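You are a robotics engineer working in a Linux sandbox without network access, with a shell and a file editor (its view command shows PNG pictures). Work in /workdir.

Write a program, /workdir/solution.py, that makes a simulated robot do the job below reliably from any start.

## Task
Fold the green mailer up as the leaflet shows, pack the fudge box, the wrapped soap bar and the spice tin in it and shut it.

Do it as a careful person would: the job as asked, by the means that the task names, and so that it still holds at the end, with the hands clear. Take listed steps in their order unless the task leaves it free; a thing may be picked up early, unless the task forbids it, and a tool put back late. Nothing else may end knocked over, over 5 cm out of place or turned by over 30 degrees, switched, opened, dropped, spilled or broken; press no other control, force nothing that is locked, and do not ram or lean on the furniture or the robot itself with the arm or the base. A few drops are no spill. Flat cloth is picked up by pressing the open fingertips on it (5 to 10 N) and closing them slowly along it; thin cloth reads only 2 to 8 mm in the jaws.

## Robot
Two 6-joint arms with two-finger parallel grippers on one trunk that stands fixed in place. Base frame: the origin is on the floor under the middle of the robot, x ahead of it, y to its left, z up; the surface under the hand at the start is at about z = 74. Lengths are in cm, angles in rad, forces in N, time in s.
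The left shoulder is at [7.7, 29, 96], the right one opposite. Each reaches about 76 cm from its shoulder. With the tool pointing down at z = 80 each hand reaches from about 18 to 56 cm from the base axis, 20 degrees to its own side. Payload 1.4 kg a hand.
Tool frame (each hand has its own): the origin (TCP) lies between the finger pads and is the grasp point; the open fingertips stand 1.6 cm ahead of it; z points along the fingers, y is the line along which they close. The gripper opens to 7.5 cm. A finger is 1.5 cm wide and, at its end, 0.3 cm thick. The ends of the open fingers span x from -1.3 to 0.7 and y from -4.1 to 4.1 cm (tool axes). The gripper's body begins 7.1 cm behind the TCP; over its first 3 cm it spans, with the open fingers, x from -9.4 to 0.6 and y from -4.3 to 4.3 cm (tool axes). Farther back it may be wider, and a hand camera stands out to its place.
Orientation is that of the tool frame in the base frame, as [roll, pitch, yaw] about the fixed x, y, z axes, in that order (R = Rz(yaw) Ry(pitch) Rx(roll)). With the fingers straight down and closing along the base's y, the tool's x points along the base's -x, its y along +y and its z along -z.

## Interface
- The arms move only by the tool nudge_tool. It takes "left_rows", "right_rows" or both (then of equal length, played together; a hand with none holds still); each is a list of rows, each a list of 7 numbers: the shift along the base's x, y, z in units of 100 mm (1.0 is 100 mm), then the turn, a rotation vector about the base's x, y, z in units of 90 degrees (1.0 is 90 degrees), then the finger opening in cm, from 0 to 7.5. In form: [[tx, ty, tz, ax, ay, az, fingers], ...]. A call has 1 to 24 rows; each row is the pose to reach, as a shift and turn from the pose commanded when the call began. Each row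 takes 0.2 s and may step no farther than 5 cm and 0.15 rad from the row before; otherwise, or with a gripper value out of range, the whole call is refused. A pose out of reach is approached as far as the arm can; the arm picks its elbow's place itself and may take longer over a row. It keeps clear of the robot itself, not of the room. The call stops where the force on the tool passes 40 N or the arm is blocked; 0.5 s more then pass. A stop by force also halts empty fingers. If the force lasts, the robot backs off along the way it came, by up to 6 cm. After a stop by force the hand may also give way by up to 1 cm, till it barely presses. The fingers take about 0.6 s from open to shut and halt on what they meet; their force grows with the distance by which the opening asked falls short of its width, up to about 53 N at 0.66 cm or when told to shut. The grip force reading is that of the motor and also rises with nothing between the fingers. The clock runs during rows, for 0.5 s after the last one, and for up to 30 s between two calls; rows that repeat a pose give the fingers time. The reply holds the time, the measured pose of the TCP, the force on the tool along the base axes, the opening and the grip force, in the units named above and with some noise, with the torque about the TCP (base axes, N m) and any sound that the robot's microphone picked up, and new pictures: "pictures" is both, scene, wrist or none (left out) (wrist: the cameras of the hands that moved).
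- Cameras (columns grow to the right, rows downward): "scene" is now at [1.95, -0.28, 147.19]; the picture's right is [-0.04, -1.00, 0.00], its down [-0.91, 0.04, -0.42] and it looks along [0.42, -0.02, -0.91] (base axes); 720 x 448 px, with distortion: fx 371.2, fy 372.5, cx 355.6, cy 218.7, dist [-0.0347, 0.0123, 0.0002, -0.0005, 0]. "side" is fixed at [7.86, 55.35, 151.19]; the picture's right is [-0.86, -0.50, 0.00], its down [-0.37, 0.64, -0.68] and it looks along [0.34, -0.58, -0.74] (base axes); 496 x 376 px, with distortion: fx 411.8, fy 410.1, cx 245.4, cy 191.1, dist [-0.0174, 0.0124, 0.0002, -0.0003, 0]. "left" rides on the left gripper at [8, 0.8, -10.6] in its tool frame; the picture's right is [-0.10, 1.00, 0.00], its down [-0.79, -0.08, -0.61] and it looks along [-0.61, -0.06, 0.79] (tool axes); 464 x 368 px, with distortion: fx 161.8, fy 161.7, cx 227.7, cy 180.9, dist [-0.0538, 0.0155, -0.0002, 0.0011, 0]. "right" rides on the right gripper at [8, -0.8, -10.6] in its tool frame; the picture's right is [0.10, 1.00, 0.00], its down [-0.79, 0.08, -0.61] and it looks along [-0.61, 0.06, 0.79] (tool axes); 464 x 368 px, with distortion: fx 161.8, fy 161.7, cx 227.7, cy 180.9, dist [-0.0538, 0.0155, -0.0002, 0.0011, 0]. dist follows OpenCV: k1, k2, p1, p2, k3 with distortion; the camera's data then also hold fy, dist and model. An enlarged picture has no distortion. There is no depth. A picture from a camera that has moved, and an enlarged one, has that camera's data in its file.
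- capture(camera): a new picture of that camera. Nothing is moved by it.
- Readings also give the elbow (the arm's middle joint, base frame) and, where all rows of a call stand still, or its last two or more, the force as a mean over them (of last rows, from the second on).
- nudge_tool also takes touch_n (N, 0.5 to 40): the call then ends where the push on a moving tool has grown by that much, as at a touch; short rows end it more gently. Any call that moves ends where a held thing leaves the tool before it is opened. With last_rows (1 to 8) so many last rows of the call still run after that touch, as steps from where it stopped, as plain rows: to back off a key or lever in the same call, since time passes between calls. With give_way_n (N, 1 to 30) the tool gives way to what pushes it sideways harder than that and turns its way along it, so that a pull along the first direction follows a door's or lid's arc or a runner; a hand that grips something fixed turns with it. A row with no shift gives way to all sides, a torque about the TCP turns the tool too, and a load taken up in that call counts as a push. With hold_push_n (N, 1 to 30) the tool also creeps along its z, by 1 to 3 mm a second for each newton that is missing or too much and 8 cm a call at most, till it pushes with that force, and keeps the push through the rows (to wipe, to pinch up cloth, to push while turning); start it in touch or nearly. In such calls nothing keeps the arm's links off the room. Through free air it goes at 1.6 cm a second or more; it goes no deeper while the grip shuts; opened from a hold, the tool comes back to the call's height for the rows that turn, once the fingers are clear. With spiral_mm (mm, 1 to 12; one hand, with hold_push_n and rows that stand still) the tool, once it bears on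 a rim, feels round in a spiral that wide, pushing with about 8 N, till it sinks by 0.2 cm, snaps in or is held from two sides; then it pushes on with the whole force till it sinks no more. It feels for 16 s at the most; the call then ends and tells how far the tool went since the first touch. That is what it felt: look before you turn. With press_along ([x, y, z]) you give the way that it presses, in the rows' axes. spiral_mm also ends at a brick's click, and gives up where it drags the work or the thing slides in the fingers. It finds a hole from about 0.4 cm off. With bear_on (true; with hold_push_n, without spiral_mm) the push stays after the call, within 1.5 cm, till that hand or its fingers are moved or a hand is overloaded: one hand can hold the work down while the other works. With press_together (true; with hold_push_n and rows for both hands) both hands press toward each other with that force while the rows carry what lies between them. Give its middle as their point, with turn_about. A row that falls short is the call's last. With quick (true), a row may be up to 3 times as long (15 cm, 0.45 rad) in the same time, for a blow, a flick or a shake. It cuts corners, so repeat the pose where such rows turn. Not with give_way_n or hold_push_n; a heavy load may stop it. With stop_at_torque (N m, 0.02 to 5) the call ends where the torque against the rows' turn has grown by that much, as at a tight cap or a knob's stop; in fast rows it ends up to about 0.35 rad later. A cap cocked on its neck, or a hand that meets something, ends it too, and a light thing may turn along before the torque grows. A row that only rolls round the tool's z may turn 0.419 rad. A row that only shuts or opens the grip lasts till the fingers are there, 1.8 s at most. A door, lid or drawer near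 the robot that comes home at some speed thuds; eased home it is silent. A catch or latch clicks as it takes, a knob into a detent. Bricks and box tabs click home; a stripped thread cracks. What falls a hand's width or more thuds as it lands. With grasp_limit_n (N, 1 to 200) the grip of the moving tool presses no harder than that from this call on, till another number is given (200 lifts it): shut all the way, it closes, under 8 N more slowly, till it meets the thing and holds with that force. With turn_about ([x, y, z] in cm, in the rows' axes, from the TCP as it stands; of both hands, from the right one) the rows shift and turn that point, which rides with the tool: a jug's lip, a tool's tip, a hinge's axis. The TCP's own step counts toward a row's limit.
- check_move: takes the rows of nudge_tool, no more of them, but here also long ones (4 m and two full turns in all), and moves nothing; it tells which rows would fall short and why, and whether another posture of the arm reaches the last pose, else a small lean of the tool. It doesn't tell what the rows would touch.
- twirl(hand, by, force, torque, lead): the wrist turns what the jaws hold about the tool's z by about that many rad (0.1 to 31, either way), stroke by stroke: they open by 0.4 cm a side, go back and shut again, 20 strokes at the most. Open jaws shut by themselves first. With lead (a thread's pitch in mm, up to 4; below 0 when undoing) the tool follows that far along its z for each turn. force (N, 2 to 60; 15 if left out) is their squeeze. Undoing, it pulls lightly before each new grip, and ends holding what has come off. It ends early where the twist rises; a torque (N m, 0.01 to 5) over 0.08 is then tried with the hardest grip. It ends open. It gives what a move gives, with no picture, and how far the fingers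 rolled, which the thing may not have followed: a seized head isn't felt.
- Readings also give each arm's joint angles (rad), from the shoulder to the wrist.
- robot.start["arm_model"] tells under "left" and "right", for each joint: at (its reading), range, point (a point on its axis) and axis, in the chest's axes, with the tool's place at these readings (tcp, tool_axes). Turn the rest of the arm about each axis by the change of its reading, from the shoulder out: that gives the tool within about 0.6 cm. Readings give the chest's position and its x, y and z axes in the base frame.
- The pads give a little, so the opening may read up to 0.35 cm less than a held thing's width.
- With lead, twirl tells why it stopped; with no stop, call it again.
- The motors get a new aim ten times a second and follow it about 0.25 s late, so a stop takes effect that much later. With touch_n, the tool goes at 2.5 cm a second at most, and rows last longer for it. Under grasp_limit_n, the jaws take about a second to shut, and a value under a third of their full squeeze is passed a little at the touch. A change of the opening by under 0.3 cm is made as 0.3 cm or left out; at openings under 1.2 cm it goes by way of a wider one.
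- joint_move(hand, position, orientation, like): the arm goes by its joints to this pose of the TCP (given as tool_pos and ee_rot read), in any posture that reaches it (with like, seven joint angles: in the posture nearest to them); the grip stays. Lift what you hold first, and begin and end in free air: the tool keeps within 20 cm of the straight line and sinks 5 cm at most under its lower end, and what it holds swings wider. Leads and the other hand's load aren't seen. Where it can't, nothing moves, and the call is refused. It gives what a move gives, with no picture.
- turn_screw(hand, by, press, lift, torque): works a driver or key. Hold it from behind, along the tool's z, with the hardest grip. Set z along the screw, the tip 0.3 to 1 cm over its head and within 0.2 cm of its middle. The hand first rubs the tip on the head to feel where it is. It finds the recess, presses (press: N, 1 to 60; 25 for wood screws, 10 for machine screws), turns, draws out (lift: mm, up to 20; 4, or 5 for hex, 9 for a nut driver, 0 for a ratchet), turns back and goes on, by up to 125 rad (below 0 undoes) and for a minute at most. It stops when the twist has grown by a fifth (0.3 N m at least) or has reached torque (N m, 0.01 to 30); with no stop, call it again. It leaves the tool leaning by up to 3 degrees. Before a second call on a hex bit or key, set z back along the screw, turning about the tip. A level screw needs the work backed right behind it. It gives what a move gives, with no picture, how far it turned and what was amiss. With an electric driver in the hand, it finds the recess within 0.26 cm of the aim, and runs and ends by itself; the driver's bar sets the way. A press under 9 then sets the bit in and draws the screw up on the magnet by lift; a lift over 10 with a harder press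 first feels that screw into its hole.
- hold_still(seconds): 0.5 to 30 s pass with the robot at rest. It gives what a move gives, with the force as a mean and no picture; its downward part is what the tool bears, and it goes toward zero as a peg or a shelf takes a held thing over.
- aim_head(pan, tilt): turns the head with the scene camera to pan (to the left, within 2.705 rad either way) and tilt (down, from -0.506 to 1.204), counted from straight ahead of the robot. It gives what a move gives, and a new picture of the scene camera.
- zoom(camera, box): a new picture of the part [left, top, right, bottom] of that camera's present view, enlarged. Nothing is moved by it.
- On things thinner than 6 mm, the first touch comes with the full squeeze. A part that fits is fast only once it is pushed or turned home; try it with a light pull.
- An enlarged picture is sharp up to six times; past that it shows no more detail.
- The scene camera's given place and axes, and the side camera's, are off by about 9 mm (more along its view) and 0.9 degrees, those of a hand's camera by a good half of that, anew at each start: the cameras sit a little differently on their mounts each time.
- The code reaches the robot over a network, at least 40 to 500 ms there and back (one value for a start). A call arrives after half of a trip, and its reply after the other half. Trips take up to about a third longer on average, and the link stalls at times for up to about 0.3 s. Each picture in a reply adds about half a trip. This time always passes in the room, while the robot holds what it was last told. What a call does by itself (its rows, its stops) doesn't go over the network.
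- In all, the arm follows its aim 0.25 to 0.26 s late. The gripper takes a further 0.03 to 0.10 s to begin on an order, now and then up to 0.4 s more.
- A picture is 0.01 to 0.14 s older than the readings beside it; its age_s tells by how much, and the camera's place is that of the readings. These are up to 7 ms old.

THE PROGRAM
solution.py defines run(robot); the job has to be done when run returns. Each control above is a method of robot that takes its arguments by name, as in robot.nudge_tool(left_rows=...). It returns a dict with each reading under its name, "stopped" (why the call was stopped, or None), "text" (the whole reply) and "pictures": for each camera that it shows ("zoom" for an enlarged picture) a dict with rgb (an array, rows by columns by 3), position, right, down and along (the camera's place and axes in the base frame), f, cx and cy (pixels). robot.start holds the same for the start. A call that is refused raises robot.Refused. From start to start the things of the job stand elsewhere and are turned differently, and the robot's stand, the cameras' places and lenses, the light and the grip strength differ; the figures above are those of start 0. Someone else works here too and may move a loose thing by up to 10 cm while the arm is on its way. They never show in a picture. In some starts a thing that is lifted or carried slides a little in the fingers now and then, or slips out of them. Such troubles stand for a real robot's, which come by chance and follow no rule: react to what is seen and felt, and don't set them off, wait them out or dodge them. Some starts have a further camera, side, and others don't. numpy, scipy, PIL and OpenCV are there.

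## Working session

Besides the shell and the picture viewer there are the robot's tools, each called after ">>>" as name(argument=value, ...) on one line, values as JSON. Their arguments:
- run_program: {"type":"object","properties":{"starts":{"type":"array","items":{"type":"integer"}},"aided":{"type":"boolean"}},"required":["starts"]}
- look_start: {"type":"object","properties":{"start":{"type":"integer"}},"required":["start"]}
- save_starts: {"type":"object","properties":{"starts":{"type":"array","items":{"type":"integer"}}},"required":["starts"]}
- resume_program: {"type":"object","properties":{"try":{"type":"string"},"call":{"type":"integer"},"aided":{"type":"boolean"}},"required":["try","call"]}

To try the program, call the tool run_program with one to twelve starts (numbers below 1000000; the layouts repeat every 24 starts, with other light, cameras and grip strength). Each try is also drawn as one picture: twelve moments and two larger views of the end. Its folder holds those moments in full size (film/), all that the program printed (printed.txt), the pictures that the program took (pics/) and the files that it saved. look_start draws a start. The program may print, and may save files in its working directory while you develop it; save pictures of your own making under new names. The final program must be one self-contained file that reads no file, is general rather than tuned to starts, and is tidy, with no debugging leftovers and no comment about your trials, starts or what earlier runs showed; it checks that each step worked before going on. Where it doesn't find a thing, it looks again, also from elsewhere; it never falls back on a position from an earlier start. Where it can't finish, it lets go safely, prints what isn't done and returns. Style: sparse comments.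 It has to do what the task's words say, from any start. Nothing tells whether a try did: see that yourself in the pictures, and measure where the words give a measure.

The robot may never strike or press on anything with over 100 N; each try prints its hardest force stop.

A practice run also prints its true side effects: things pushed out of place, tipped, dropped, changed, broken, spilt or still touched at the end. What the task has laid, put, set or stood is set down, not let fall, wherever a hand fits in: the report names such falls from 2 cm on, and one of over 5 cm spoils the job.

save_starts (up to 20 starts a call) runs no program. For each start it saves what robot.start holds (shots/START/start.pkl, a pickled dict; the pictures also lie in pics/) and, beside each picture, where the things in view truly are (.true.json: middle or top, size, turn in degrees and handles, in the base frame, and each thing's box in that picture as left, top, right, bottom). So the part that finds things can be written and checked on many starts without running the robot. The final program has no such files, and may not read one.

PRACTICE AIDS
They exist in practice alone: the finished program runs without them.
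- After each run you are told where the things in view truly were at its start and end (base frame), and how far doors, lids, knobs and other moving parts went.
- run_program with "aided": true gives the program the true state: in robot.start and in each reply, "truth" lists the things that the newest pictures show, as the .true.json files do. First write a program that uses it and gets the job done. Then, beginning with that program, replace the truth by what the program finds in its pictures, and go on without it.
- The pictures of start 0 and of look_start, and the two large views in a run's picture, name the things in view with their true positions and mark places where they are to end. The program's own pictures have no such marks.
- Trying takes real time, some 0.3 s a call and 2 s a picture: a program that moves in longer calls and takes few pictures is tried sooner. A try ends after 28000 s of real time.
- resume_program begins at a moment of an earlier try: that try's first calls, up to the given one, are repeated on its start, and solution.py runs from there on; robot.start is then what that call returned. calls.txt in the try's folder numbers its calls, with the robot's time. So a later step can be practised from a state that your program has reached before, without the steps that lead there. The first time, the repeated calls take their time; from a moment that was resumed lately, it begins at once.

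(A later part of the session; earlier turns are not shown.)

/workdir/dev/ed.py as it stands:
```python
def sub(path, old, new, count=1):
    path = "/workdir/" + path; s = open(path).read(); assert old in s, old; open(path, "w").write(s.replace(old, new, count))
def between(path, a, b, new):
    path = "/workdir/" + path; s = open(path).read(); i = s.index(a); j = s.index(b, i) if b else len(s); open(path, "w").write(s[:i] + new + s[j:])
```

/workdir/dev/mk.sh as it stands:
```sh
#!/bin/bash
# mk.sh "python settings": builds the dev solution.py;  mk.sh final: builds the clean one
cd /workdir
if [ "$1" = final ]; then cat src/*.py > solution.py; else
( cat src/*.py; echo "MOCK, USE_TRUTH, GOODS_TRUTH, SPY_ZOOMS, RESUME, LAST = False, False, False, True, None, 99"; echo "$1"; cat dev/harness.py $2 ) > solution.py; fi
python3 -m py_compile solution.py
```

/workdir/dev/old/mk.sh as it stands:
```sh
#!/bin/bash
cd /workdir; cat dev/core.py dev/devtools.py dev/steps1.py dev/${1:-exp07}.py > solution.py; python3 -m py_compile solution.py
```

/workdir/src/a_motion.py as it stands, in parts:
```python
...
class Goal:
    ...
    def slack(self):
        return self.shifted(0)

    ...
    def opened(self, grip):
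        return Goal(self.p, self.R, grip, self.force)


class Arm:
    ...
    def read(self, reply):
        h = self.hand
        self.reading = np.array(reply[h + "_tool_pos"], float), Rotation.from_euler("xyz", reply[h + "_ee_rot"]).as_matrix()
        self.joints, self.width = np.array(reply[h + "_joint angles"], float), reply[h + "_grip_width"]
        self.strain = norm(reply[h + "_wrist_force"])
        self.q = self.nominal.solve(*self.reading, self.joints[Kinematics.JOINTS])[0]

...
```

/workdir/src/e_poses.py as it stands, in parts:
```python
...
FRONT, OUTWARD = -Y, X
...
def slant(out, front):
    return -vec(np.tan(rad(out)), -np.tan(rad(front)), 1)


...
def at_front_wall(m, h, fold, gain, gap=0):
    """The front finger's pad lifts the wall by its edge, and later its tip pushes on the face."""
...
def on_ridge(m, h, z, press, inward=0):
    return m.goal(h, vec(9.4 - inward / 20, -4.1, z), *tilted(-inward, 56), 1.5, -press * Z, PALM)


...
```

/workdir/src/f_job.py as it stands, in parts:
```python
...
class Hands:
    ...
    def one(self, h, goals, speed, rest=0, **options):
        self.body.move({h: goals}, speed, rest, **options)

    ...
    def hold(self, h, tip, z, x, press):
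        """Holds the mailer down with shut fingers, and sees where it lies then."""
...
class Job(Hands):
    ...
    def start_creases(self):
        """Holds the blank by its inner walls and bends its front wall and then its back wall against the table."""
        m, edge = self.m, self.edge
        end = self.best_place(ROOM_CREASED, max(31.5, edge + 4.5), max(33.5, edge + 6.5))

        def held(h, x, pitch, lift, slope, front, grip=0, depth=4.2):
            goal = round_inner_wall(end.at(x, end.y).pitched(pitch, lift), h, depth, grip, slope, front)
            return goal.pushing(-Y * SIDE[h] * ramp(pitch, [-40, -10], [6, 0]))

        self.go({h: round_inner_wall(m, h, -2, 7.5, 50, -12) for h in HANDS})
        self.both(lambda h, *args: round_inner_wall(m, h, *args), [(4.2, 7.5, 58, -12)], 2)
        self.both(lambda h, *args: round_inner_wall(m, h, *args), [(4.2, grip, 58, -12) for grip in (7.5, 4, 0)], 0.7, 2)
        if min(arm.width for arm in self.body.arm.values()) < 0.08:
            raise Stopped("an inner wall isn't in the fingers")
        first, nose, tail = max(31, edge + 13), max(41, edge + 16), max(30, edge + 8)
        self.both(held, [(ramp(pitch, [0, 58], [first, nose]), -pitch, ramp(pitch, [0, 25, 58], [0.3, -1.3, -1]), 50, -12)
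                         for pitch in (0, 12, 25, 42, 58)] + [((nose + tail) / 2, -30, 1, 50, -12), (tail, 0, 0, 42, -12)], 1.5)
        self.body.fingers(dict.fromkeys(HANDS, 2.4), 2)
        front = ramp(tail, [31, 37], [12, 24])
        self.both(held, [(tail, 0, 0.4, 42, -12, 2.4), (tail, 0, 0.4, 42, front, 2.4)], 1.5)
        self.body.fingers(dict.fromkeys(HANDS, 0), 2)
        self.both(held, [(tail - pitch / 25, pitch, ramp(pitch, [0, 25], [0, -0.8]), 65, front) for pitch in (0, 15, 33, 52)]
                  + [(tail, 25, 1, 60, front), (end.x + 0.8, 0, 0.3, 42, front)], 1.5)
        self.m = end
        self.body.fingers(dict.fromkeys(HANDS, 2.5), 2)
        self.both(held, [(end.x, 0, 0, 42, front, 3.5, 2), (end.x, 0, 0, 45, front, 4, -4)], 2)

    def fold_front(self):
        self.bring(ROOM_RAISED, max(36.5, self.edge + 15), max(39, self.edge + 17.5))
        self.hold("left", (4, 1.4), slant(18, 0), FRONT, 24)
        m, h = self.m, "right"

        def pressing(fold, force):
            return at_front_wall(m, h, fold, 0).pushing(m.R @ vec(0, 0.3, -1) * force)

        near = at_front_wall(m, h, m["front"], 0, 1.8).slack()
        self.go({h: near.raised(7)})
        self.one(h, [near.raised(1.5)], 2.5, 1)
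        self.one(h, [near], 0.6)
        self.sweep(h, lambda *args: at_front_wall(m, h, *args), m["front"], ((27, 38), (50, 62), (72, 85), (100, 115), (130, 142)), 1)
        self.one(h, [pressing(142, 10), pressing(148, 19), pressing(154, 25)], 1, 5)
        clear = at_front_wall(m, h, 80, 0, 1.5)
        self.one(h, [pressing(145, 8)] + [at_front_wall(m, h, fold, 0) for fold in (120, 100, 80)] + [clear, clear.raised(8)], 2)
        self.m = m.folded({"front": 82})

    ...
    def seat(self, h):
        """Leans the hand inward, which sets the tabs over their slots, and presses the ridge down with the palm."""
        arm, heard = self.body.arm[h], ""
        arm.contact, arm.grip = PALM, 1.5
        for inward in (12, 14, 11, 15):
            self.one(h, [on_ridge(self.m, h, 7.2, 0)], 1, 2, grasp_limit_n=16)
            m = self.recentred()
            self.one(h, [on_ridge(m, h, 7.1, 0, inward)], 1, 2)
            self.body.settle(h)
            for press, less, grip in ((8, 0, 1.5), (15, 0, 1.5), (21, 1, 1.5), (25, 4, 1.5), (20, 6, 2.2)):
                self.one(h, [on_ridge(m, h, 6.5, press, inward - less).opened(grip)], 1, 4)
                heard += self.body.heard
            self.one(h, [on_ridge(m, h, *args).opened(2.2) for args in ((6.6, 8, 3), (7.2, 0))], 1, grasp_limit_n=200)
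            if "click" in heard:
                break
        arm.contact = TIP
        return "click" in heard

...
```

```bash
cd /workdir; cat > /tmp/e.py <<'EOF'
exec(open('/workdir/dev/ed.py').read())
F='src/f_job.py'
sub(F, "[(4.2, 7.5, 58, -12)], 2)", "[(3, 7.5, 58, -12)], 2)")
sub(F, """        self.one(h, [near], 0.6)
""", """        self.one(h, [near, at_front_wall(m, h, m["front"], 0, -0.6).slack()], 0.5)
""")
sub(F, 'self.hold("left", (4, 1.4), slant(18, 0), FRONT, 24)', 'self.hold("left", (4, 1.4), slant(18, 0), FRONT, 23)')
sub(F, """            for press, less, grip in ((8, 0, 1.5), (15, 0, 1.5), (21, 1, 1.5), (25, 4, 1.5), (20, 6, 2.2)):
                self.one(h, [on_ridge(m, h, 6.5, press, inward - less).opened(grip)], 1, 4)
                heard += self.body.heard
""", """            for press, less, grip in ((8, 0, 1.5), (15, 0, 1.5), (21, 1, 1.5), (25, 4, 1.5), (23, 5, 2.2)):
                self.one(h, [on_ridge(m, h, 6.5, press, inward - less).opened(grip)], 1, 4)
                heard += self.body.heard
            if "click" in heard:
                self.one(h, [on_ridge(m, h, 6.5, 23 + np.clip(30 - arm.strain, 0, 9), 7).opened(2.2)], 1, 4)
""")
EOF
python3 /tmp/e.py; dev/mk.sh ""
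```

```text
(no output)
```

>>> run_program(starts=[328,330,332,333,334,335], aided=true)

```text
start 328: the program ran to its end; ended at 1120 s after 518 calls; force stops 0; side effects: none; picture: runs/118_start328/film.png
truly, at the start (base frame, cm): green mailer middle [45.7, 3.8, 74.1], turned -107.0 degrees; fudge box middle [41.2, -24.7, 75.0], turned -110.0 degrees; green mailer inside top [46.1, 3.7, 74.3], turned -107.0 degrees; wrapped soap bar middle [55.7, -21.7, 75.0], turned -106.0 degrees; spice tin middle [50.1, 40.9, 75.0], turned -101.0 degrees; green mailer right inner wall middle [40.1, -15.0, 74.1], turned to 0.0 degrees (shut 90.0, open 0.0); green mailer right wall top middle [41.0, -11.8, 74.1], turned to 0.0 degrees (shut 90.0, open 0.0); green mailer front wall middle [37.4, 6.3, 74.1], turned to 0.0 degrees (shut 90.0, open 0.0); green mailer right outer wall middle [42.0, -8.5, 74.1], turned to -0.0 degrees (shut 90.0, open 0.0); green mailer right front ear middle [34.1, -5.2, 74.1], turned to -0.0 degrees (shut 90.0, open 0.0); green mailer left front ear middle [40.9, 17.8, 74.1], turned to -0.0 degrees (shut 90.0, open 0.0); green mailer right back ear middle [50.5, -10.1, 74.1], turned to 0.0 degrees (shut 90.0, open 0.0); green mailer left outer wall middle [49.4, 16.2, 74.1], turned to -0.0 degrees (shut 90.0, open 0.0); green mailer left wall top middle [50.3, 19.4, 74.1], turned to 0.0 degrees (shut 90.0, open 0.0); green mailer left inner wall middle [51.3, 22.6, 74.1], turned to 0.0 degrees (shut 90.0, open 0.0); green mailer right lid wing middle [59.2, -11.6, 74.1], turned to 0.0 degrees (shut 90.0, open 0.0)
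truly, at the end (base frame, cm): green mailer middle [39.6, -0.3, 74.1], turned -89.0 degrees; fudge box middle [39.4, -5.8, 75.3], turned 179.0 degrees; green mailer inside top [40.0, -0.3, 74.3], turned -89.0 degrees; wrapped soap bar middle [39.5, 4.6, 75.3], turned -176.0 degrees; spice tin middle [39.7, -0.5, 75.3], turned 143.0 degrees; green mailer right wall top middle [39.7, -9.9, 80.3], turned to 88.1 degrees (shut 90.0, open 0.0); green mailer right front ear middle [36.5, -9.9, 77.1], turned to 89.5 degrees (shut 90.0, open 0.0); green mailer left wall top middle [39.5, 9.2, 80.3], turned to 81.4 degrees (shut 90.0, open 0.0); green mailer right outer wall middle [39.7, -10.2, 77.2], turned to 89.5 degrees (shut 90.0, open 0.0); green mailer right inner wall middle [39.7, -9.5, 77.3], turned to 91.2 degrees (shut 90.0, open 0.0); green mailer left front ear middle [36.3, 9.1, 77.1], turned to 89.5 degrees (shut 90.0, open 0.0); green mailer right lid wing middle [39.8, -9.1, 77.8], turned to 89.0 degrees (shut 90.0, open 0.0); green mailer left outer wall middle [39.5, 9.5, 77.2], turned to 89.6 degrees (shut 90.0, open 0.0); green mailer right back ear middle [42.8, -9.8, 77.0], turned to 89.5 degrees (shut 90.0, open 0.0); green mailer left inner wall middle [39.5, 8.8, 77.4], turned to 97.9 degrees (shut 90.0, open 0.0); green mailer left lid wing middle [39.6, 8.4, 77.8], turned to 89.0 degrees (shut 90.0, open 0.0)
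truly, parts that move: green mailer right inner wall turns from 90 (shut) to 0 (open) degrees: 0 at the start, 0 to 135.4 on the way, 91.2 at the end; green mailer right wall top turns from 90 (shut) to 0 (open) degrees: 0 at the start, -2 to 93.2 on the way, 88.1 at the end; green mailer front wall turns from 90 (shut) to 0 (open) degrees: 0 at the start, 0 to 161.2 on the way, 89.2 at the end; green mailer right outer wall turns from 90 (shut) to 0 (open) degrees: -0 at the start, -7.4 to 97.4 on the way, 89.5 at the end; green mailer right front ear turns from 90 (shut) to 0 (open) degrees: -0 at the start, -77.9 to 172 on the way, 89.5 at the end; green mailer left front ear turns from 90 (shut) to 0 (open) degrees: -0 at the start, -77.9 to 172 on the way, 89.5 at the end; green mailer right back ear turns from 90 (shut) to 0 (open) degrees: 0 at the start, -22.8 to 157.1 on the way, 89.5 at the end; green mailer left outer wall turns from 90 (shut) to 0 (open) degrees: -0 at the start, -6.3 to 91.6 on the way, 89.6 at the end
FINISHED
steps 1 2 3 4 5 6 7 8 9 11 12 13 14 15 16 18 19 20 21 t 1120

start 330: the program ran to its end; ended at 1065 s after 528 calls; force stops 0; side effects: none; picture: runs/118_start330/film.png
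truly, at the start (base frame, cm): green mailer middle [39.8, -7.0, 74.1], turned -65.0 degrees; fudge box middle [34.7, -40.4, 75.0], turned -102.0 degrees; green mailer inside top [40.2, -6.8, 74.3], turned -65.0 degrees; wrapped soap bar middle [46.1, -44.0, 75.0], turned -94.0 degrees; spice tin middle [44.9, 22.7, 75.0], turned -115.0 degrees; green mailer left front ear middle [27.0, 0.2, 74.1], turned to -0.0 degrees (shut 90.0, open 0.0); green mailer left wall top middle [32.9, 7.7, 74.1], turned to 0.0 degrees (shut 90.0, open 0.0); green mailer left outer wall middle [34.3, 4.7, 74.1], turned to -0.0 degrees (shut 90.0, open 0.0); green mailer left inner wall middle [31.4, 10.7, 74.1], turned to 0.0 degrees (shut 90.0, open 0.0); green mailer right front ear middle [37.2, -21.5, 74.1], turned to -0.0 degrees (shut 90.0, open 0.0); green mailer front wall middle [32.0, -10.7, 74.1], turned to 0.0 degrees (shut 90.0, open 0.0); green mailer left back ear middle [42.4, 7.5, 74.1], turned to 0.0 degrees (shut 90.0, open 0.0); green mailer right outer wall middle [45.3, -18.6, 74.1], turned to -0.0 degrees (shut 90.0, open 0.0); green mailer right wall top middle [46.8, -21.7, 74.1], turned to 0.0 degrees (shut 90.0, open 0.0); green mailer right inner wall middle [48.2, -24.7, 74.1], turned to 0.0 degrees (shut 90.0, open 0.0); green mailer back wall middle [47.7, -3.3, 74.1], turned to -0.0 degrees (shut 90.0, open 0.0)
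truly, at the end (base frame, cm): green mailer middle [40.2, 0.7, 74.1], turned -87.0 degrees; fudge box middle [40.2, -4.7, 75.3], turned 2.0 degrees; green mailer inside top [40.6, 0.7, 74.3], turned -87.0 degrees; wrapped soap bar middle [39.9, 5.5, 75.3], turned -173.0 degrees; spice tin middle [40.2, 0.6, 75.3], turned -124.0 degrees; green mailer left wall top middle [39.7, 10.2, 80.3], turned to 80.3 degrees (shut 90.0, open 0.0); green mailer left front ear middle [36.5, 10.0, 77.1], turned to 89.5 degrees (shut 90.0, open 0.0); green mailer right wall top middle [40.8, -8.8, 80.2], turned to 90.9 degrees (shut 90.0, open 0.0); green mailer left outer wall middle [39.6, 10.5, 77.2], turned to 89.6 degrees (shut 90.0, open 0.0); green mailer right front ear middle [37.6, -9.0, 77.1], turned to 89.5 degrees (shut 90.0, open 0.0); green mailer left inner wall middle [39.7, 9.8, 77.4], turned to 99.0 degrees (shut 90.0, open 0.0); green mailer left lid wing middle [39.8, 9.4, 77.8], turned to 89.7 degrees (shut 90.0, open 0.0); green mailer right outer wall middle [40.8, -9.1, 77.2], turned to 89.6 degrees (shut 90.0, open 0.0); green mailer left back ear middle [42.7, 10.4, 77.0], turned to 89.5 degrees (shut 90.0, open 0.0); green mailer right inner wall middle [40.7, -8.4, 77.2], turned to 88.4 degrees (shut 90.0, open 0.0); green mailer right lid wing middle [40.8, -8.0, 77.8], turned to 89.0 degrees (shut 90.0, open 0.0)
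truly, parts that move: green mailer left front ear turns from 90 (shut) to 0 (open) degrees: -0 at the start, -76.1 to 172 on the way, 89.5 at the end; green mailer left wall top turns from 90 (shut) to 0 (open) degrees: 0 at the start, -2.5 to 81.9 on the way, 80.3 at the end; green mailer left outer wall turns from 90 (shut) to 0 (open) degrees: -0 at the start, -5 to 92.1 on the way, 89.6 at the end; green mailer left inner wall turns from 90 (shut) to 0 (open) degrees: 0 at the start, 0 to 135.8 on the way, 99 at the end; green mailer right front ear turns from 90 (shut) to 0 (open) degrees: -0 at the start, -76.1 to 172 on the way, 89.5 at the end; green mailer front wall turns from 90 (shut) to 0 (open) degrees: 0 at the start, 0 to 160.7 on the way, 89.2 at the end; green mailer left back ear turns from 90 (shut) to 0 (open) degrees: 0 at the start, -22.7 to 158.3 on the way, 89.5 at the end; green mailer right outer wall turns from 90 (shut) to 0 (open) degrees: -0 at the start, -2.9 to 90.5 on the way, 89.6 at the end
pack was stopped: stopped in row 7 (right hand): the held thing left the tool; the commanded pose is now the measured one
FINISHED
steps 1 2 3 4 5 6 7 8 9 11 12 13 14 15 15 16 18 19 20 21 t 1065

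start 332: the program ran to its end; ended at 866 s after 400 calls; force stops 0; side effects: none; picture: runs/118_start332/film.png
truly, at the start (base frame, cm): green mailer middle [41.6, -7.9, 74.1], turned -55.0 degrees; fudge box middle [37.5, -38.6, 75.0], turned -89.0 degrees; green mailer inside top [41.9, -7.7, 74.3], turned -55.0 degrees; wrapped soap bar middle [46.9, -34.8, 75.0], turned -103.0 degrees; spice tin middle [43.0, 24.4, 75.0], turned -99.0 degrees; green mailer left front ear middle [27.7, -3.1, 74.1], turned to -0.0 degrees (shut 90.0, open 0.0); green mailer left wall top middle [32.2, 5.4, 74.1], turned to 0.0 degrees (shut 90.0, open 0.0); green mailer left inner wall middle [30.3, 8.1, 74.1], turned to 0.0 degrees (shut 90.0, open 0.0); green mailer left outer wall middle [34.2, 2.6, 74.1], turned to -0.0 degrees (shut 90.0, open 0.0); green mailer right front ear middle [41.5, -22.7, 74.1], turned to -0.0 degrees (shut 90.0, open 0.0); green mailer left back ear middle [41.7, 6.8, 74.1], turned to 0.0 degrees (shut 90.0, open 0.0); green mailer front wall middle [34.5, -12.9, 74.1], turned to 0.0 degrees (shut 90.0, open 0.0); green mailer right outer wall middle [49.0, -18.5, 74.1], turned to -0.0 degrees (shut 90.0, open 0.0); green mailer right wall top middle [51.0, -21.3, 74.1], turned to 0.0 degrees (shut 90.0, open 0.0); green mailer right inner wall middle [52.9, -24.0, 74.1], turned to 0.0 degrees (shut 90.0, open 0.0); green mailer back wall middle [48.7, -2.9, 74.1], turned to -0.0 degrees (shut 90.0, open 0.0)
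truly, at the end (base frame, cm): green mailer middle [39.3, -4.4, 74.1], turned -75.0 degrees; fudge box middle [37.5, -38.6, 75.0], turned -89.0 degrees; green mailer inside top [39.7, -4.3, 74.3], turned -75.0 degrees; wrapped soap bar middle [46.9, -34.8, 75.0], turned -103.0 degrees; spice tin middle [43.0, 24.4, 75.0], turned -99.0 degrees; green mailer right wall top middle [41.8, -13.6, 80.2], turned to 92.7 degrees (shut 90.0, open 0.0); green mailer right lid wing middle [48.1, -13.3, 85.8], turned to -1.2 degrees (shut 90.0, open 0.0); green mailer left lid wing middle [41.8, 7.6, 85.8], turned to 11.8 degrees (shut 90.0, open 0.0); green mailer right inner wall middle [41.7, -13.2, 77.2], turned to 86.6 degrees (shut 90.0, open 0.0); green mailer right outer wall middle [41.9, -13.9, 77.2], turned to 89.5 degrees (shut 90.0, open 0.0); green mailer right back ear middle [44.9, -12.7, 77.1], turned to 89.5 degrees (shut 90.0, open 0.0); green mailer left back ear middle [39.9, 5.8, 77.1], turned to 85.3 degrees (shut 90.0, open 0.0); green mailer left front ear middle [33.5, 4.4, 77.1], turned to 78.4 degrees (shut 90.0, open 0.0); green mailer lid middle [45.2, -2.8, 85.7], turned to -1.3 degrees (shut 90.0, open 0.0); green mailer right front ear middle [38.7, -14.4, 77.1], turned to 89.5 degrees (shut 90.0, open 0.0); green mailer left outer wall middle [35.9, 7.8, 75.3], turned to 22.2 degrees (shut 90.0, open 0.0)
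truly, parts that move: green mailer left front ear turns from 90 (shut) to 0 (open) degrees: -0 at the start, -77.9 to 172 on the way, 78.4 at the end; green mailer left wall top turns from 90 (shut) to 0 (open) degrees: 0 at the start, -2.2 to 6.2 on the way, 0.9 at the end; green mailer left inner wall turns from 90 (shut) to 0 (open) degrees: 0 at the start, 0 to 58.3 on the way, 23.8 at the end; green mailer left outer wall turns from 90 (shut) to 0 (open) degrees: -0 at the start, -6 to 91.5 on the way, 22.2 at the end; green mailer right front ear turns from 90 (shut) to 0 (open) degrees: -0 at the start, -77.9 to 172 on the way, 89.5 at the end; green mailer left back ear turns from 90 (shut) to 0 (open) degrees: 0 at the start, -23.3 to 158.1 on the way, 85.3 at the end; green mailer front wall turns from 90 (shut) to 0 (open) degrees: 0 at the start, 0 to 161.2 on the way, 88.5 at the end; green mailer right outer wall turns from 90 (shut) to 0 (open) degrees: -0 at the start, -3.2 to 98.1 on the way, 89.5 at the end
NOT FINISHED the mailer isn't seen standing on its base
steps 1 2 3 4 5 6 7 8 9 11 11 t 866

start 333: the program ran to its end; ended at 1227 s after 509 calls; force stops 0; side effects: none; picture: runs/118_start333/film.png
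truly, at the start (base frame, cm): green mailer middle [41.3, -2.1, 74.1], turned -58.0 degrees; fudge box middle [38.5, -40.0, 75.0], turned -105.0 degrees; green mailer inside top [41.6, -1.9, 74.3], turned -58.0 degrees; wrapped soap bar middle [48.7, -35.6, 75.0], turned -95.0 degrees; spice tin middle [44.3, 28.2, 75.0], turned -93.0 degrees; green mailer right front ear middle [40.4, -16.8, 74.1], turned to -0.0 degrees (shut 90.0, open 0.0); green mailer right wall top middle [50.0, -15.8, 74.1], turned to 0.0 degrees (shut 90.0, open 0.0); green mailer right inner wall middle [51.7, -18.6, 74.1], turned to 0.0 degrees (shut 90.0, open 0.0); green mailer right outer wall middle [48.2, -13.0, 74.1], turned to -0.0 degrees (shut 90.0, open 0.0); green mailer front wall middle [33.9, -6.7, 74.1], turned to 0.0 degrees (shut 90.0, open 0.0); green mailer right back ear middle [54.9, -7.6, 74.1], turned to 0.0 degrees (shut 90.0, open 0.0); green mailer left front ear middle [27.6, 3.5, 74.1], turned to -0.0 degrees (shut 90.0, open 0.0); green mailer back wall middle [48.6, 2.6, 74.1], turned to -0.0 degrees (shut 90.0, open 0.0); green mailer left inner wall middle [30.8, 14.5, 74.1], turned to 0.0 degrees (shut 90.0, open 0.0); green mailer left lid wing middle [50.0, 16.4, 74.1], turned to 0.0 degrees (shut 90.0, open 0.0); green mailer right lid wing middle [61.7, -2.1, 74.1], turned to 0.0 degrees (shut 90.0, open 0.0)
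truly, at the end (base frame, cm): green mailer middle [40.9, -2.0, 74.1], turned -94.0 degrees; fudge box middle [40.9, -7.4, 75.3], turned -5.0 degrees; green mailer inside top [41.3, -2.1, 74.3], turned -94.0 degrees; wrapped soap bar middle [40.4, 2.8, 75.3], turned -1.0 degrees; spice tin middle [40.8, -2.2, 75.3], turned 164.0 degrees; green mailer right wall top middle [40.3, -11.5, 80.3], turned to 80.5 degrees (shut 90.0, open 0.0); green mailer right front ear middle [37.1, -11.3, 77.1], turned to 89.5 degrees (shut 90.0, open 0.0); green mailer right outer wall middle [40.2, -11.9, 77.2], turned to 89.6 degrees (shut 90.0, open 0.0); green mailer right inner wall middle [40.3, -11.2, 77.4], turned to 98.7 degrees (shut 90.0, open 0.0); green mailer right lid wing middle [40.4, -10.8, 77.8], turned to 89.0 degrees (shut 90.0, open 0.0); green mailer right back ear middle [43.3, -11.7, 77.0], turned to 89.5 degrees (shut 90.0, open 0.0); green mailer left wall top middle [41.5, 7.5, 80.2], turned to 91.9 degrees (shut 90.0, open 0.0); green mailer left front ear middle [38.3, 7.7, 77.1], turned to 89.5 degrees (shut 90.0, open 0.0); green mailer left outer wall middle [41.5, 7.8, 77.2], turned to 89.6 degrees (shut 90.0, open 0.0); green mailer left inner wall middle [41.5, 7.1, 77.2], turned to 87.4 degrees (shut 90.0, open 0.0); green mailer left lid wing middle [41.5, 6.7, 77.8], turned to 89.0 degrees (shut 90.0, open 0.0)
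truly, parts that move: green mailer right front ear turns from 90 (shut) to 0 (open) degrees: -0 at the start, -77.9 to 172 on the way, 89.5 at the end; green mailer right wall top turns from 90 (shut) to 0 (open) degrees: 0 at the start, -1.9 to 85.3 on the way, 80.5 at the end; green mailer right inner wall turns from 90 (shut) to 0 (open) degrees: 0 at the start, 0 to 139.7 on the way, 98.7 at the end; green mailer right outer wall turns from 90 (shut) to 0 (open) degrees: -0 at the start, -4.2 to 97 on the way, 89.6 at the end; green mailer front wall turns from 90 (shut) to 0 (open) degrees: 0 at the start, 0 to 161.2 on the way, 89.2 at the end; green mailer right back ear turns from 90 (shut) to 0 (open) degrees: 0 at the start, -23.8 to 157.8 on the way, 89.5 at the end; green mailer left front ear turns from 90 (shut) to 0 (open) degrees: -0 at the start, -77.9 to 172 on the way, 89.5 at the end; green mailer back wall turns from 90 (shut) to 0 (open) degrees: -0 at the start, -0 to 147.8 on the way, 91.2 at the end
pack was stopped: stopped in row 10 (right hand): the held thing left the tool; the commanded pose is now the measured one
FINISHED
steps 1 2 3 4 5 6 7 8 9 11 12 13 14 14 15 16 18 19 20 21 t 1226

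start 334: the program ran to its end; ended at 1077 s after 495 calls; force stops 0; side effects: none; picture: runs/118_start334/film.png
truly, at the start (base frame, cm): green mailer middle [45.5, -0.6, 74.1], turned -94.0 degrees; fudge box middle [41.4, -35.7, 75.0], turned -117.0 degrees; green mailer inside top [45.9, -0.7, 74.3], turned -94.0 degrees; wrapped soap bar middle [52.8, -29.4, 75.0], turned -74.0 degrees; spice tin middle [50.9, 30.4, 75.0], turned -77.0 degrees; green mailer left front ear middle [37.9, 12.0, 74.1], turned to -0.0 degrees (shut 90.0, open 0.0); green mailer front wall middle [36.9, 0.0, 74.1], turned to 0.0 degrees (shut 90.0, open 0.0); green mailer left outer wall middle [46.5, 12.2, 74.1], turned to -0.0 degrees (shut 90.0, open 0.0); green mailer left wall top middle [46.7, 15.6, 74.1], turned to 0.0 degrees (shut 90.0, open 0.0); green mailer right front ear middle [36.1, -12.0, 74.1], turned to -0.0 degrees (shut 90.0, open 0.0); green mailer left inner wall middle [47.0, 18.9, 74.1], turned to 0.0 degrees (shut 90.0, open 0.0); green mailer right wall top middle [44.3, -16.9, 74.1], turned to 0.0 degrees (shut 90.0, open 0.0); green mailer right outer wall middle [44.6, -13.5, 74.1], turned to -0.0 degrees (shut 90.0, open 0.0); green mailer right inner wall middle [44.1, -20.2, 74.1], turned to 0.0 degrees (shut 90.0, open 0.0); green mailer left back ear middle [54.9, 10.7, 74.1], turned to 0.0 degrees (shut 90.0, open 0.0); green mailer back wall middle [54.2, -1.3, 74.1], turned to -0.0 degrees (shut 90.0, open 0.0)
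truly, at the end (base frame, cm): green mailer middle [39.5, 0.8, 74.1], turned -90.0 degrees; fudge box middle [39.9, -4.4, 75.3], turned -178.0 degrees; green mailer inside top [39.9, 0.8, 74.3], turned -90.0 degrees; wrapped soap bar middle [39.5, 5.7, 75.3], turned 4.0 degrees; spice tin middle [39.2, 0.9, 75.3], turned -164.0 degrees; green mailer left wall top middle [39.5, 10.3, 80.3], turned to 83.4 degrees (shut 90.0, open 0.0); green mailer left front ear middle [36.3, 10.3, 77.1], turned to 89.5 degrees (shut 90.0, open 0.0); green mailer right wall top middle [39.5, -8.7, 80.3], turned to 90.3 degrees (shut 90.0, open 0.0); green mailer left outer wall middle [39.5, 10.6, 77.2], turned to 89.6 degrees (shut 90.0, open 0.0); green mailer right front ear middle [36.3, -8.7, 77.1], turned to 89.5 degrees (shut 90.0, open 0.0); green mailer left inner wall middle [39.5, 9.9, 77.3], turned to 95.9 degrees (shut 90.0, open 0.0); green mailer left lid wing middle [39.5, 9.5, 77.8], turned to 89.0 degrees (shut 90.0, open 0.0); green mailer right outer wall middle [39.5, -9.1, 77.2], turned to 89.5 degrees (shut 90.0, open 0.0); green mailer right inner wall middle [39.5, -8.4, 77.2], turned to 89.0 degrees (shut 90.0, open 0.0); green mailer right lid wing middle [39.6, -8.0, 77.8], turned to 89.0 degrees (shut 90.0, open 0.0); green mailer left back ear middle [42.5, 10.3, 77.0], turned to 89.5 degrees (shut 90.0, open 0.0)
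truly, parts that move: green mailer left front ear turns from 90 (shut) to 0 (open) degrees: -0 at the start, -75.5 to 172 on the way, 89.5 at the end; green mailer front wall turns from 90 (shut) to 0 (open) degrees: 0 at the start, 0 to 160.6 on the way, 89.2 at the end; green mailer left outer wall turns from 90 (shut) to 0 (open) degrees: -0 at the start, -3.6 to 91.4 on the way, 89.6 at the end; green mailer left wall top turns from 90 (shut) to 0 (open) degrees: 0 at the start, -2.2 to 84.6 on the way, 83.4 at the end; green mailer right front ear turns from 90 (shut) to 0 (open) degrees: -0 at the start, -75.5 to 172 on the way, 89.5 at the end; green mailer left inner wall turns from 90 (shut) to 0 (open) degrees: 0 at the start, 0 to 135.6 on the way, 95.9 at the end; green mailer right wall top turns from 90 (shut) to 0 (open) degrees: 0 at the start, -1.9 to 94.9 on the way, 90.3 at the end; green mailer right outer wall turns from 90 (shut) to 0 (open) degrees: -0 at the start, -3.1 to 95.4 on the way, 89.5 at the end
FINISHED
steps 1 2 3 4 5 6 7 8 9 11 12 13 14 15 16 18 19 20 21 t 1077

start 335: the program ran to its end; ended at 1044 s after 517 calls; force stops 0; side effects: none; picture: runs/118_start335/film.png
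truly, at the start (base frame, cm): green mailer middle [34.1, -9.7, 74.1], turned -107.0 degrees; fudge box middle [31.2, -40.6, 75.0], turned -68.0 degrees; green mailer inside top [34.5, -9.8, 74.3], turned -107.0 degrees; wrapped soap bar middle [43.0, -43.3, 75.0], turned -102.0 degrees; spice tin middle [36.6, 20.2, 75.0], turned -127.0 degrees; green mailer front wall middle [25.8, -7.2, 74.1], turned to 0.0 degrees (shut 90.0, open 0.0); green mailer left front ear middle [29.4, 4.3, 74.1], turned to -0.0 degrees (shut 90.0, open 0.0); green mailer right inner wall middle [28.4, -28.5, 74.1], turned to 0.0 degrees (shut 90.0, open 0.0); green mailer right wall top middle [29.4, -25.3, 74.1], turned to 0.0 degrees (shut 90.0, open 0.0); green mailer left outer wall middle [37.8, 2.7, 74.1], turned to -0.0 degrees (shut 90.0, open 0.0); green mailer right outer wall middle [30.4, -22.0, 74.1], turned to -0.0 degrees (shut 90.0, open 0.0); green mailer left wall top middle [38.8, 5.9, 74.1], turned to 0.0 degrees (shut 90.0, open 0.0); green mailer right front ear middle [22.4, -18.7, 74.1], turned to -0.0 degrees (shut 90.0, open 0.0); green mailer left inner wall middle [39.8, 9.1, 74.1], turned to 0.0 degrees (shut 90.0, open 0.0); green mailer right back ear middle [38.8, -23.7, 74.1], turned to 0.0 degrees (shut 90.0, open 0.0); green mailer back wall middle [42.5, -12.2, 74.1], turned to -0.0 degrees (shut 90.0, open 0.0)
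truly, at the end (base frame, cm): green mailer middle [40.7, -0.1, 74.1], turned -90.0 degrees; fudge box middle [40.8, -5.4, 75.3], turned 0.0 degrees; green mailer inside top [41.1, -0.1, 74.3], turned -90.0 degrees; wrapped soap bar middle [40.4, 4.7, 75.3], turned 3.0 degrees; spice tin middle [40.7, -0.5, 75.3], turned 123.0 degrees; green mailer left wall top middle [40.7, 9.4, 80.3], turned to 82.9 degrees (shut 90.0, open 0.0); green mailer right wall top middle [40.8, -9.6, 80.2], turned to 91.5 degrees (shut 90.0, open 0.0); green mailer left front ear middle [37.5, 9.4, 77.1], turned to 89.5 degrees (shut 90.0, open 0.0); green mailer right front ear middle [37.6, -9.6, 77.1], turned to 89.5 degrees (shut 90.0, open 0.0); green mailer left outer wall middle [40.7, 9.7, 77.2], turned to 89.6 degrees (shut 90.0, open 0.0); green mailer right outer wall middle [40.8, -10.0, 77.2], turned to 89.6 degrees (shut 90.0, open 0.0); green mailer left inner wall middle [40.7, 9.0, 77.3], turned to 96.4 degrees (shut 90.0, open 0.0); green mailer left lid wing middle [40.8, 8.6, 77.8], turned to 89.0 degrees (shut 90.0, open 0.0); green mailer right inner wall middle [40.8, -9.3, 77.2], turned to 87.8 degrees (shut 90.0, open 0.0); green mailer right lid wing middle [40.8, -8.9, 77.8], turned to 89.0 degrees (shut 90.0, open 0.0); green mailer left back ear middle [43.8, 9.4, 77.0], turned to 89.5 degrees (shut 90.0, open 0.0)
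truly, parts that move: green mailer front wall turns from 90 (shut) to 0 (open) degrees: 0 at the start, 0 to 161 on the way, 89.2 at the end; green mailer left front ear turns from 90 (shut) to 0 (open) degrees: -0 at the start, -77.4 to 172 on the way, 89.5 at the end; green mailer right inner wall turns from 90 (shut) to 0 (open) degrees: 0 at the start, 0 to 136.6 on the way, 87.8 at the end; green mailer right wall top turns from 90 (shut) to 0 (open) degrees: 0 at the start, -2.1 to 95 on the way, 91.5 at the end; green mailer left outer wall turns from 90 (shut) to 0 (open) degrees: -0 at the start, -7 to 92.7 on the way, 89.6 at the end; green mailer right outer wall turns from 90 (shut) to 0 (open) degrees: -0 at the start, -6.8 to 98.5 on the way, 89.6 at the end; green mailer left wall top turns from 90 (shut) to 0 (open) degrees: 0 at the start, -2 to 84.1 on the way, 82.9 at the end; green mailer right front ear turns from 90 (shut) to 0 (open) degrees: -0 at the start, -77.4 to 172 on the way, 89.5 at the end
roll_side was stopped: stopped in row 7 (right hand): the arm was blocked (hand on something outside); the commanded pose is now the measured one
FINISHED
steps 1 2 3 4 5 6 7 8 9 11 12 13 14 15 16 18 19 20 21 t 1044
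```

```bash
cd /workdir; sed -n '/^== 11/,$p' runs/118_start332/log.txt | grep -v "left the tool" | cut -c1-190 | awk 'NR<=46 || /==|LOOK|click|PRINT/' | head -90
```

```text
== 11 roll_side ('right',) call 258 t 564
 [259] l[ 6.5 -5.   8.7] d[-0.   0.1  0.2] g0.0 | 
 [260] l[ 6.7 -1.1  1.8] d[-0.2  0.4  0.2] g0.0 | 
 [261] l[ 6.4 -0.2  0.3] d[ 0.1  0.5 -0. ] g0.0 | 
 [262] l[ 6.5 -0.3  0.2] d[0.  0.6 0.1] g0.0 | 
LOOK[263] (39.3,-2.5,0) s0.92 front=73 back=64 LO=40 LT=15 LI=14 LFE=94 LBE=86 LW=16 RO=40 RT=17 RI=12 RFE=94 RBE=84
 [264] r[21.5  1.5  8.2] d[-0.1  0.6  0.4] g4.5 | 
 [265] r[19.3  1.4  5.7] d[-0.1  0.1  0.2] g4.5 | 
 [266] r[7.7 2.9 5.7] d[ 0.7  0.2 -0.2] g4.5 | RO=98 RT=12 RI=81 RFE=119 RBE=108
 [267] l[ 6.6 -4.9  8.7] d[-0.1 -0.1  0.1] g0.0 | RI=88 RFE=108 RBE=103
 [268] l[10.  -6.1  8.9] d[-0.1 -0.1  0.3] g4.0 | 
 [269] l[10.2 -3.6  3.7] d[-0.3  0.6  0.4] g4.0 | 
 [270] l[ 9.9 -2.3  2.3] d[0.  0.3 0.1] g4.0 | LO=35
 [271] l[ 9.4 -2.   2.4] d[ 0.3 -0.  -0.1] g0.2 | RO=95
 [272] l[ 9.6 -1.4  0.8] d[0.1 0.  0.3] g0.2 | front=91 LFE=90 RO=90 RI=95 RFE=95 RBE=91
 [273] l[ 9.4 -1.2  1.1] d[ 0.3 -0.2  0.2] g3.0 | box(39.3,-1.8,0) RO=85 RI=100 RBE=87
 [274] l[ 9.6 -3.7  8.9] d[ 0.1 -0.4 -0.1] g3.1 | 
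 [275] l[ 9.8  1.3 10.3] d[ 0.1  0.  -0.2] g4.0 | 
 [276] l[9.9 3.  4.4] d[-0.   0.4  0.1] g4.0 | 
 [277] l[9.8 3.8 2.6] d[0.1 0.3 0. ] g4.0 | 
 [278] l[9.3 4.2 2.9] d[ 0.4 -0.2 -0.2] g0.3 | box(39.2,-2.5,-1) LBE=90 RT=9
 [279] l[9.6 2.5 1.3] d[0.1 0.3 0.1] g0.3 | back=92 lid=-5
LOOK[280] (39.3,-2.5,-1) s0.86 front=89 back=89 LO=34 LT=15 LI=14 LFE=92 LBE=86 LW=8 RO=85 RT=15 RI=95 RFE=94 RBE=84 ERR back:89/92
 [281] r[7.8 2.9 4. ] d[0.3 0.2 0.2] g4.5 | RI=119
 [282] r[8.  2.1 2.2] d[0.2 1.  0.9] g3.8 | RO=90 RI=137 RFE=90
 [283] r[8.6 2.3 2. ] d[0.3 0.8 0.4] g2.6 | LW=4 RT=24 RBE=90
 [285] r[9.2 2.4 2. ] d[0.3 0.7 0.4] g1.5 | RT=47 RI=125
 [286] l[9.6 2.6 1.6] d[ 0.1  0.3 -0.1] g3.0 | LO=32 LBE=86
 [287] l[ 9.7 -2.2  7.4] d[-0.   0.1  0.3] g3.0 | lid=-1 LW=12
 [290] r[9.3 3.4 3. ] d[ 0.1  0.1 -0.2] g1.5 | box(40.0,-2.7,-2)
LOOK[291] (40.1,-2.7,-2) s0.64 right front=88 back=88 LO=29 LT=15 LI=14 LFE=91 LBE=86 LW=13 ERR rroll:179/171
 [292] r[8.9 3.9 3.3] d[ 0.8 -0.5 -0.5] g1.6 | box(40.9,-2.4,0) RT=51
 [293] r[9.5 3.6 3.1] d[ 0.2 -0.2 -0.2] g1.6 | box(40.7,-2.7,-1) RT=55
 [294] r[9.6 3.6 3. ] d[ 0.1 -0.1 -0.1] g1.6 | RI=121
 [295] r[9.6 3.6 2.8] d[ 0.1 -0.2 -0.6] g1.6 | RT=64 RI=116
 [296] r[9.8 3.7 2.7] d[-0.  -0.2 -0.5] g1.6 | RT=71 RI=109
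  >>[297] heard: click, click
 [297] r[10.   3.5  2.6] d[-0.3 -0.1 -0.3] g1.6 | RT=80 RI=100
 [299] r[9.8 3.3 2.2] d[-0.2  0.1 -0. ] g1.5 F24 | RT=83 RI=97
 [300] r[9.7 3.4 2.3] d[-0.1  0.1 -0.1] g2.2 | RT=86 RI=94
 [301] r[9.9 3.2 1.8] d[-0.3  0.3  0.4] g2.2 F27 | RT=89 RI=91
 [302] r[9.3 3.3 2.6] d[0.1 0.2 0.2] g2.2 | box(39.7,-3.2,3)
 [303] r[9.3 3.3 2.6] d[0.1 0.2 0.2] g3.0 | 
 [304] r[ 9.8 -4.   7.4] d[-0.3  0.3  0.5] g3.0 | 
LOOK[308] (39.7,-3.3,3) s0.84 front=89 back=89 LO=31 LT=15 LI=14 LFE=91 LBE=87 LW=14 RO=89 RT=18 RI=91 RFE=78 RBE=78 ERR RFE:78/90 RBE:78/90 rroll:108/179
== 11 roll_side ('right',) call 308 t 666
LOOK[313] (39.8,-3.3,2) s0.68 front=90 back=89 LO=32 LT=15 LI=14 LFE=91 LBE=87 LW=14 RO=88 RT=17 RI=90 RFE=78 RBE=78 ERR RFE:78/90
LOOK[330] (40.7,-3.3,-1) s0.27 front=95 back=90 LO=33 LT=15 LI=14 LFE=91 LBE=87 LW=14 RO=89 RT=16 RI=82 RFE=78 RBE=78 ERR front:95/91 RFE:78/90 RBE:78/90 rroll:98/179
LOOK[339] (40.8,-3.4,-0) s0.63 right front=88 back=88 LO=28 LT=15 LI=14 LFE=92 LBE=87 LW=13
LOOK[351] (40.7,-3.7,1) s0.61 right front=88 back=88 LO=30 LT=15 LI=14 LFE=92 LBE=87 LW=13
LOOK[364] (40.7,-4.1,5) s0.58 right front=88 back=88 LO=30 LT=15 LI=14 LFE=91 LBE=86 LW=13
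LOOK[375] (40.3,-4.3,9) s0.56 right front=88 back=88 LO=31 LT=15 LI=15 LFE=90 LBE=86 LW=13
LOOK[389] (39.8,-4.8,13) s0.43 right front=88 back=88 LO=32 LT=15 LI=13 LFE=91 LBE=87 LW=14
LOOK[391] (51.4,-11.5,100) s0.12 right front=88 back=88 LO=28 LT=15 LI=11 LFE=91 LBE=87 LW=14 ERR pose[11.7 -6.7 87. ]
LOOK[393] (51.0,-11.1,98) s0.27 base=5 front=101 back=18 LO=38 LT=15 LI=-7 LFE=91 LBE=22 LW=14 RO=91 RT=59 RI=100 RFE=77 RBE=90 ERR pose[11.3 -6.2 84.5] front:101/91 back:18/90 LBE:22/86 RFE
PRINT NOT FINISHED the mailer isn't seen standing on its base
PRINT steps 1 2 3 4 5 6 7 8 9 11 11 t 866
```

```bash
cd /workdir; grep -B10 -A12 "arm was blocked" runs/118_start335/log.txt | grep -v "left the tool" | cut -c1-170 | head -24; echo; for s in 328 330 333; do grep -A7 "heard: click" runs/118_start$s/log.txt | grep -v "left the tool" | tail -7| cut -c1-130; done
```

```text
 [324] r[8.9 4.  3.4] d[ 0.8 -0.5 -0.6] g1.6 | box(41.7,-2.5,4) RT=52
 [325] r[9.4 3.7 3.2] d[ 0.3 -0.3 -0.3] g1.6 | box(41.7,-2.9,4) RT=56 RI=122
 [326] r[9.7 3.6 3. ] d[ 0.  -0.2 -0.2] g1.6 | RT=58
 [327] r[9.4 3.8 2.8] d[ 0.3 -0.3 -0.5] g1.6 | box(41.1,-2.8,6) RT=78 RI=102
  >>[328] heard: click, click
 [328] r[9.4 3.7 2.6] d[ 0.3 -0.3 -0.4] g1.6 | 
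 [329] r[9.6 3.5 2.3] d[ 0.1 -0.  -0.1] g1.6 | RT=88 RI=92
 [331] r[9.2 3.5 2. ] d[ 0.5 -0.   0.1] g1.5 | base=0 RT=95 RI=86 RFE=90
 [332] r[9.1 3.5 2. ] d[ 0.5 -0.1  0.1] g2.2 | 
  >>[333] stopped in row 7 (right hand): the arm was blocked (hand on something outside); the commanded pose is now the measured one
 [333] r[8.8 4.  2.6] d[0. 0. 0.] g2.2 | box(40.8,-2.9,7)
PRINT roll_side was stopped: stopped in row 7 (right hand): the arm was blocked (hand on something outside); the commanded pose is now the measured one
 [334] r[8.8 4.1 2.6] d[ 0. -0. -0.] g4.2 | 
 [335] r[ 9.1 -3.7  5.6] d[-0.6  0.9  1.3] g4.2 | box(39.5,-3.7,3)
 [336] r[ 9.2  3.1 10.2] d[-0.3  1.   1.3] g4.2 | 
 [337] | LO=35
LOOK[340] (39.5,-3.7,2) s0.61 right front=88 back=88 LO=32 LT=17 LI=12 LFE=92 LBE=88 LW=14
== 12 push_wing_back ('left',) call 340 t 669
 [341] r[ 9.8 -4.2  7.4] d[-0.2  0.5  0.5] g3.5 | 
 [342] r[9.5 2.5 2.1] d[0.1 0.2 0.2] g3.5 | 
 [343] r[9.4 2.8 2.4] d[ 0.1 -0.  -0. ] g3.5 | 
 [344] r[9.7 2.7 2.3] d[-0.2 -0.   0. ] g3.5 | 
 [345] r[9.6 3.1 2.1] d[-0.  -0.  -0.1] g0.8 | box(39.9,-3.6,3)
LOOK[346] (39.8,-3.5,2) s0.94 right front=88 back=88 LO=33 LT=17 LI=12 LFE=91 LBE=88 LW=15

  >>[379] heard: click, click
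 [380] l[10.   3.1  2.1] d[-0.3  0.4  0.1] g1.4 | LT=81 LI=100
 [381] l[9.6 3.1 2.1] d[-0.   0.4  0. ] g2.2 | 
 [382] l[9.7 2.8 1.6] d[-0.1  0.6  0.6] g2.2 F26 | back=89
 [383] l[9.2 3.3 2.7] d[0.2 0.1 0.1] g2.2 | LI=97
 [384] l[9.2 3.2 2.7] d[0.2 0.2 0.2] g3.0 r[8.5 0.8 1.1] d[0.9 1.9 0.9] g3.0 | box(40.3,4.4,3)
 [385] l[ 9.9 -4.2  7.3] d[-0.3  0.5  0.6] g3.0 r[ 9.2 -4.9  7.3] d[0.3 1.2 0.6] g3.0 | 
 [372] l[9.8 3.5 2.3] d[-0.2 -0.1 -0.1] g2.2 | LT=81 LI=98
 [373] l[10.1  3.3  1.8] d[-0.5  0.1  0.4] g2.2 F26 | 
 [374] l[9.2 3.5 2.6] d[ 0.2 -0.   0.2] g2.2 | 
 [375] l[9.2 3.5 2.6] d[ 0.2 -0.   0.2] g3.0 r[8.4 2.3 1.5] d[ 0.9 -0.4  0.5] g3.0 | 
 [376] l[ 9.9 -4.   7.4] d[-0.3  0.3  0.5] g3.0 r[10.  -4.2  7.5] d[-0.5  0.5  0.5] g3.0 | 
LOOK[380] (39.3,-4.7,-1) s0.77 left right front=88 back=88
   filling 0
 [365] l[10.1  3.2  2.4] d[-0.4  0.2 -0.2] g1.7 F26 | LT=80 LI=101
 [366] l[10.1  3.1  2.3] d[-0.5  0.3 -0.1] g1.6 F25 | 
 [367] l[9.9 3.1 2.3] d[-0.2  0.3 -0.1] g2.2 | LT=83 LI=97
 [368] l[9.9 2.9 1.7] d[-0.3  0.6  0.5] g2.1 F25 | LT=91 LI=89
 [369] l[9.3 3.5 2.6] d[ 0.1 -0.   0.3] g2.1 | box(41.4,-1.2,-2) LI=86
 [370] l[9.3 3.4 2.6] d[0.1 0.  0.2] g3.0 r[8.3 1.2 1.4] d[0.2 1.5 0.6] g3.0 | box(41.1,-1.0,-2)
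 [371] l[ 9.5 -3.7  7.7] d[ 0.1 -0.   0.2] g3.0 r[10.3 -4.8  6.9] d[-0.7  1.1  1. ] g3.0 | box(40.9,-1.5,-3) RT=81
```

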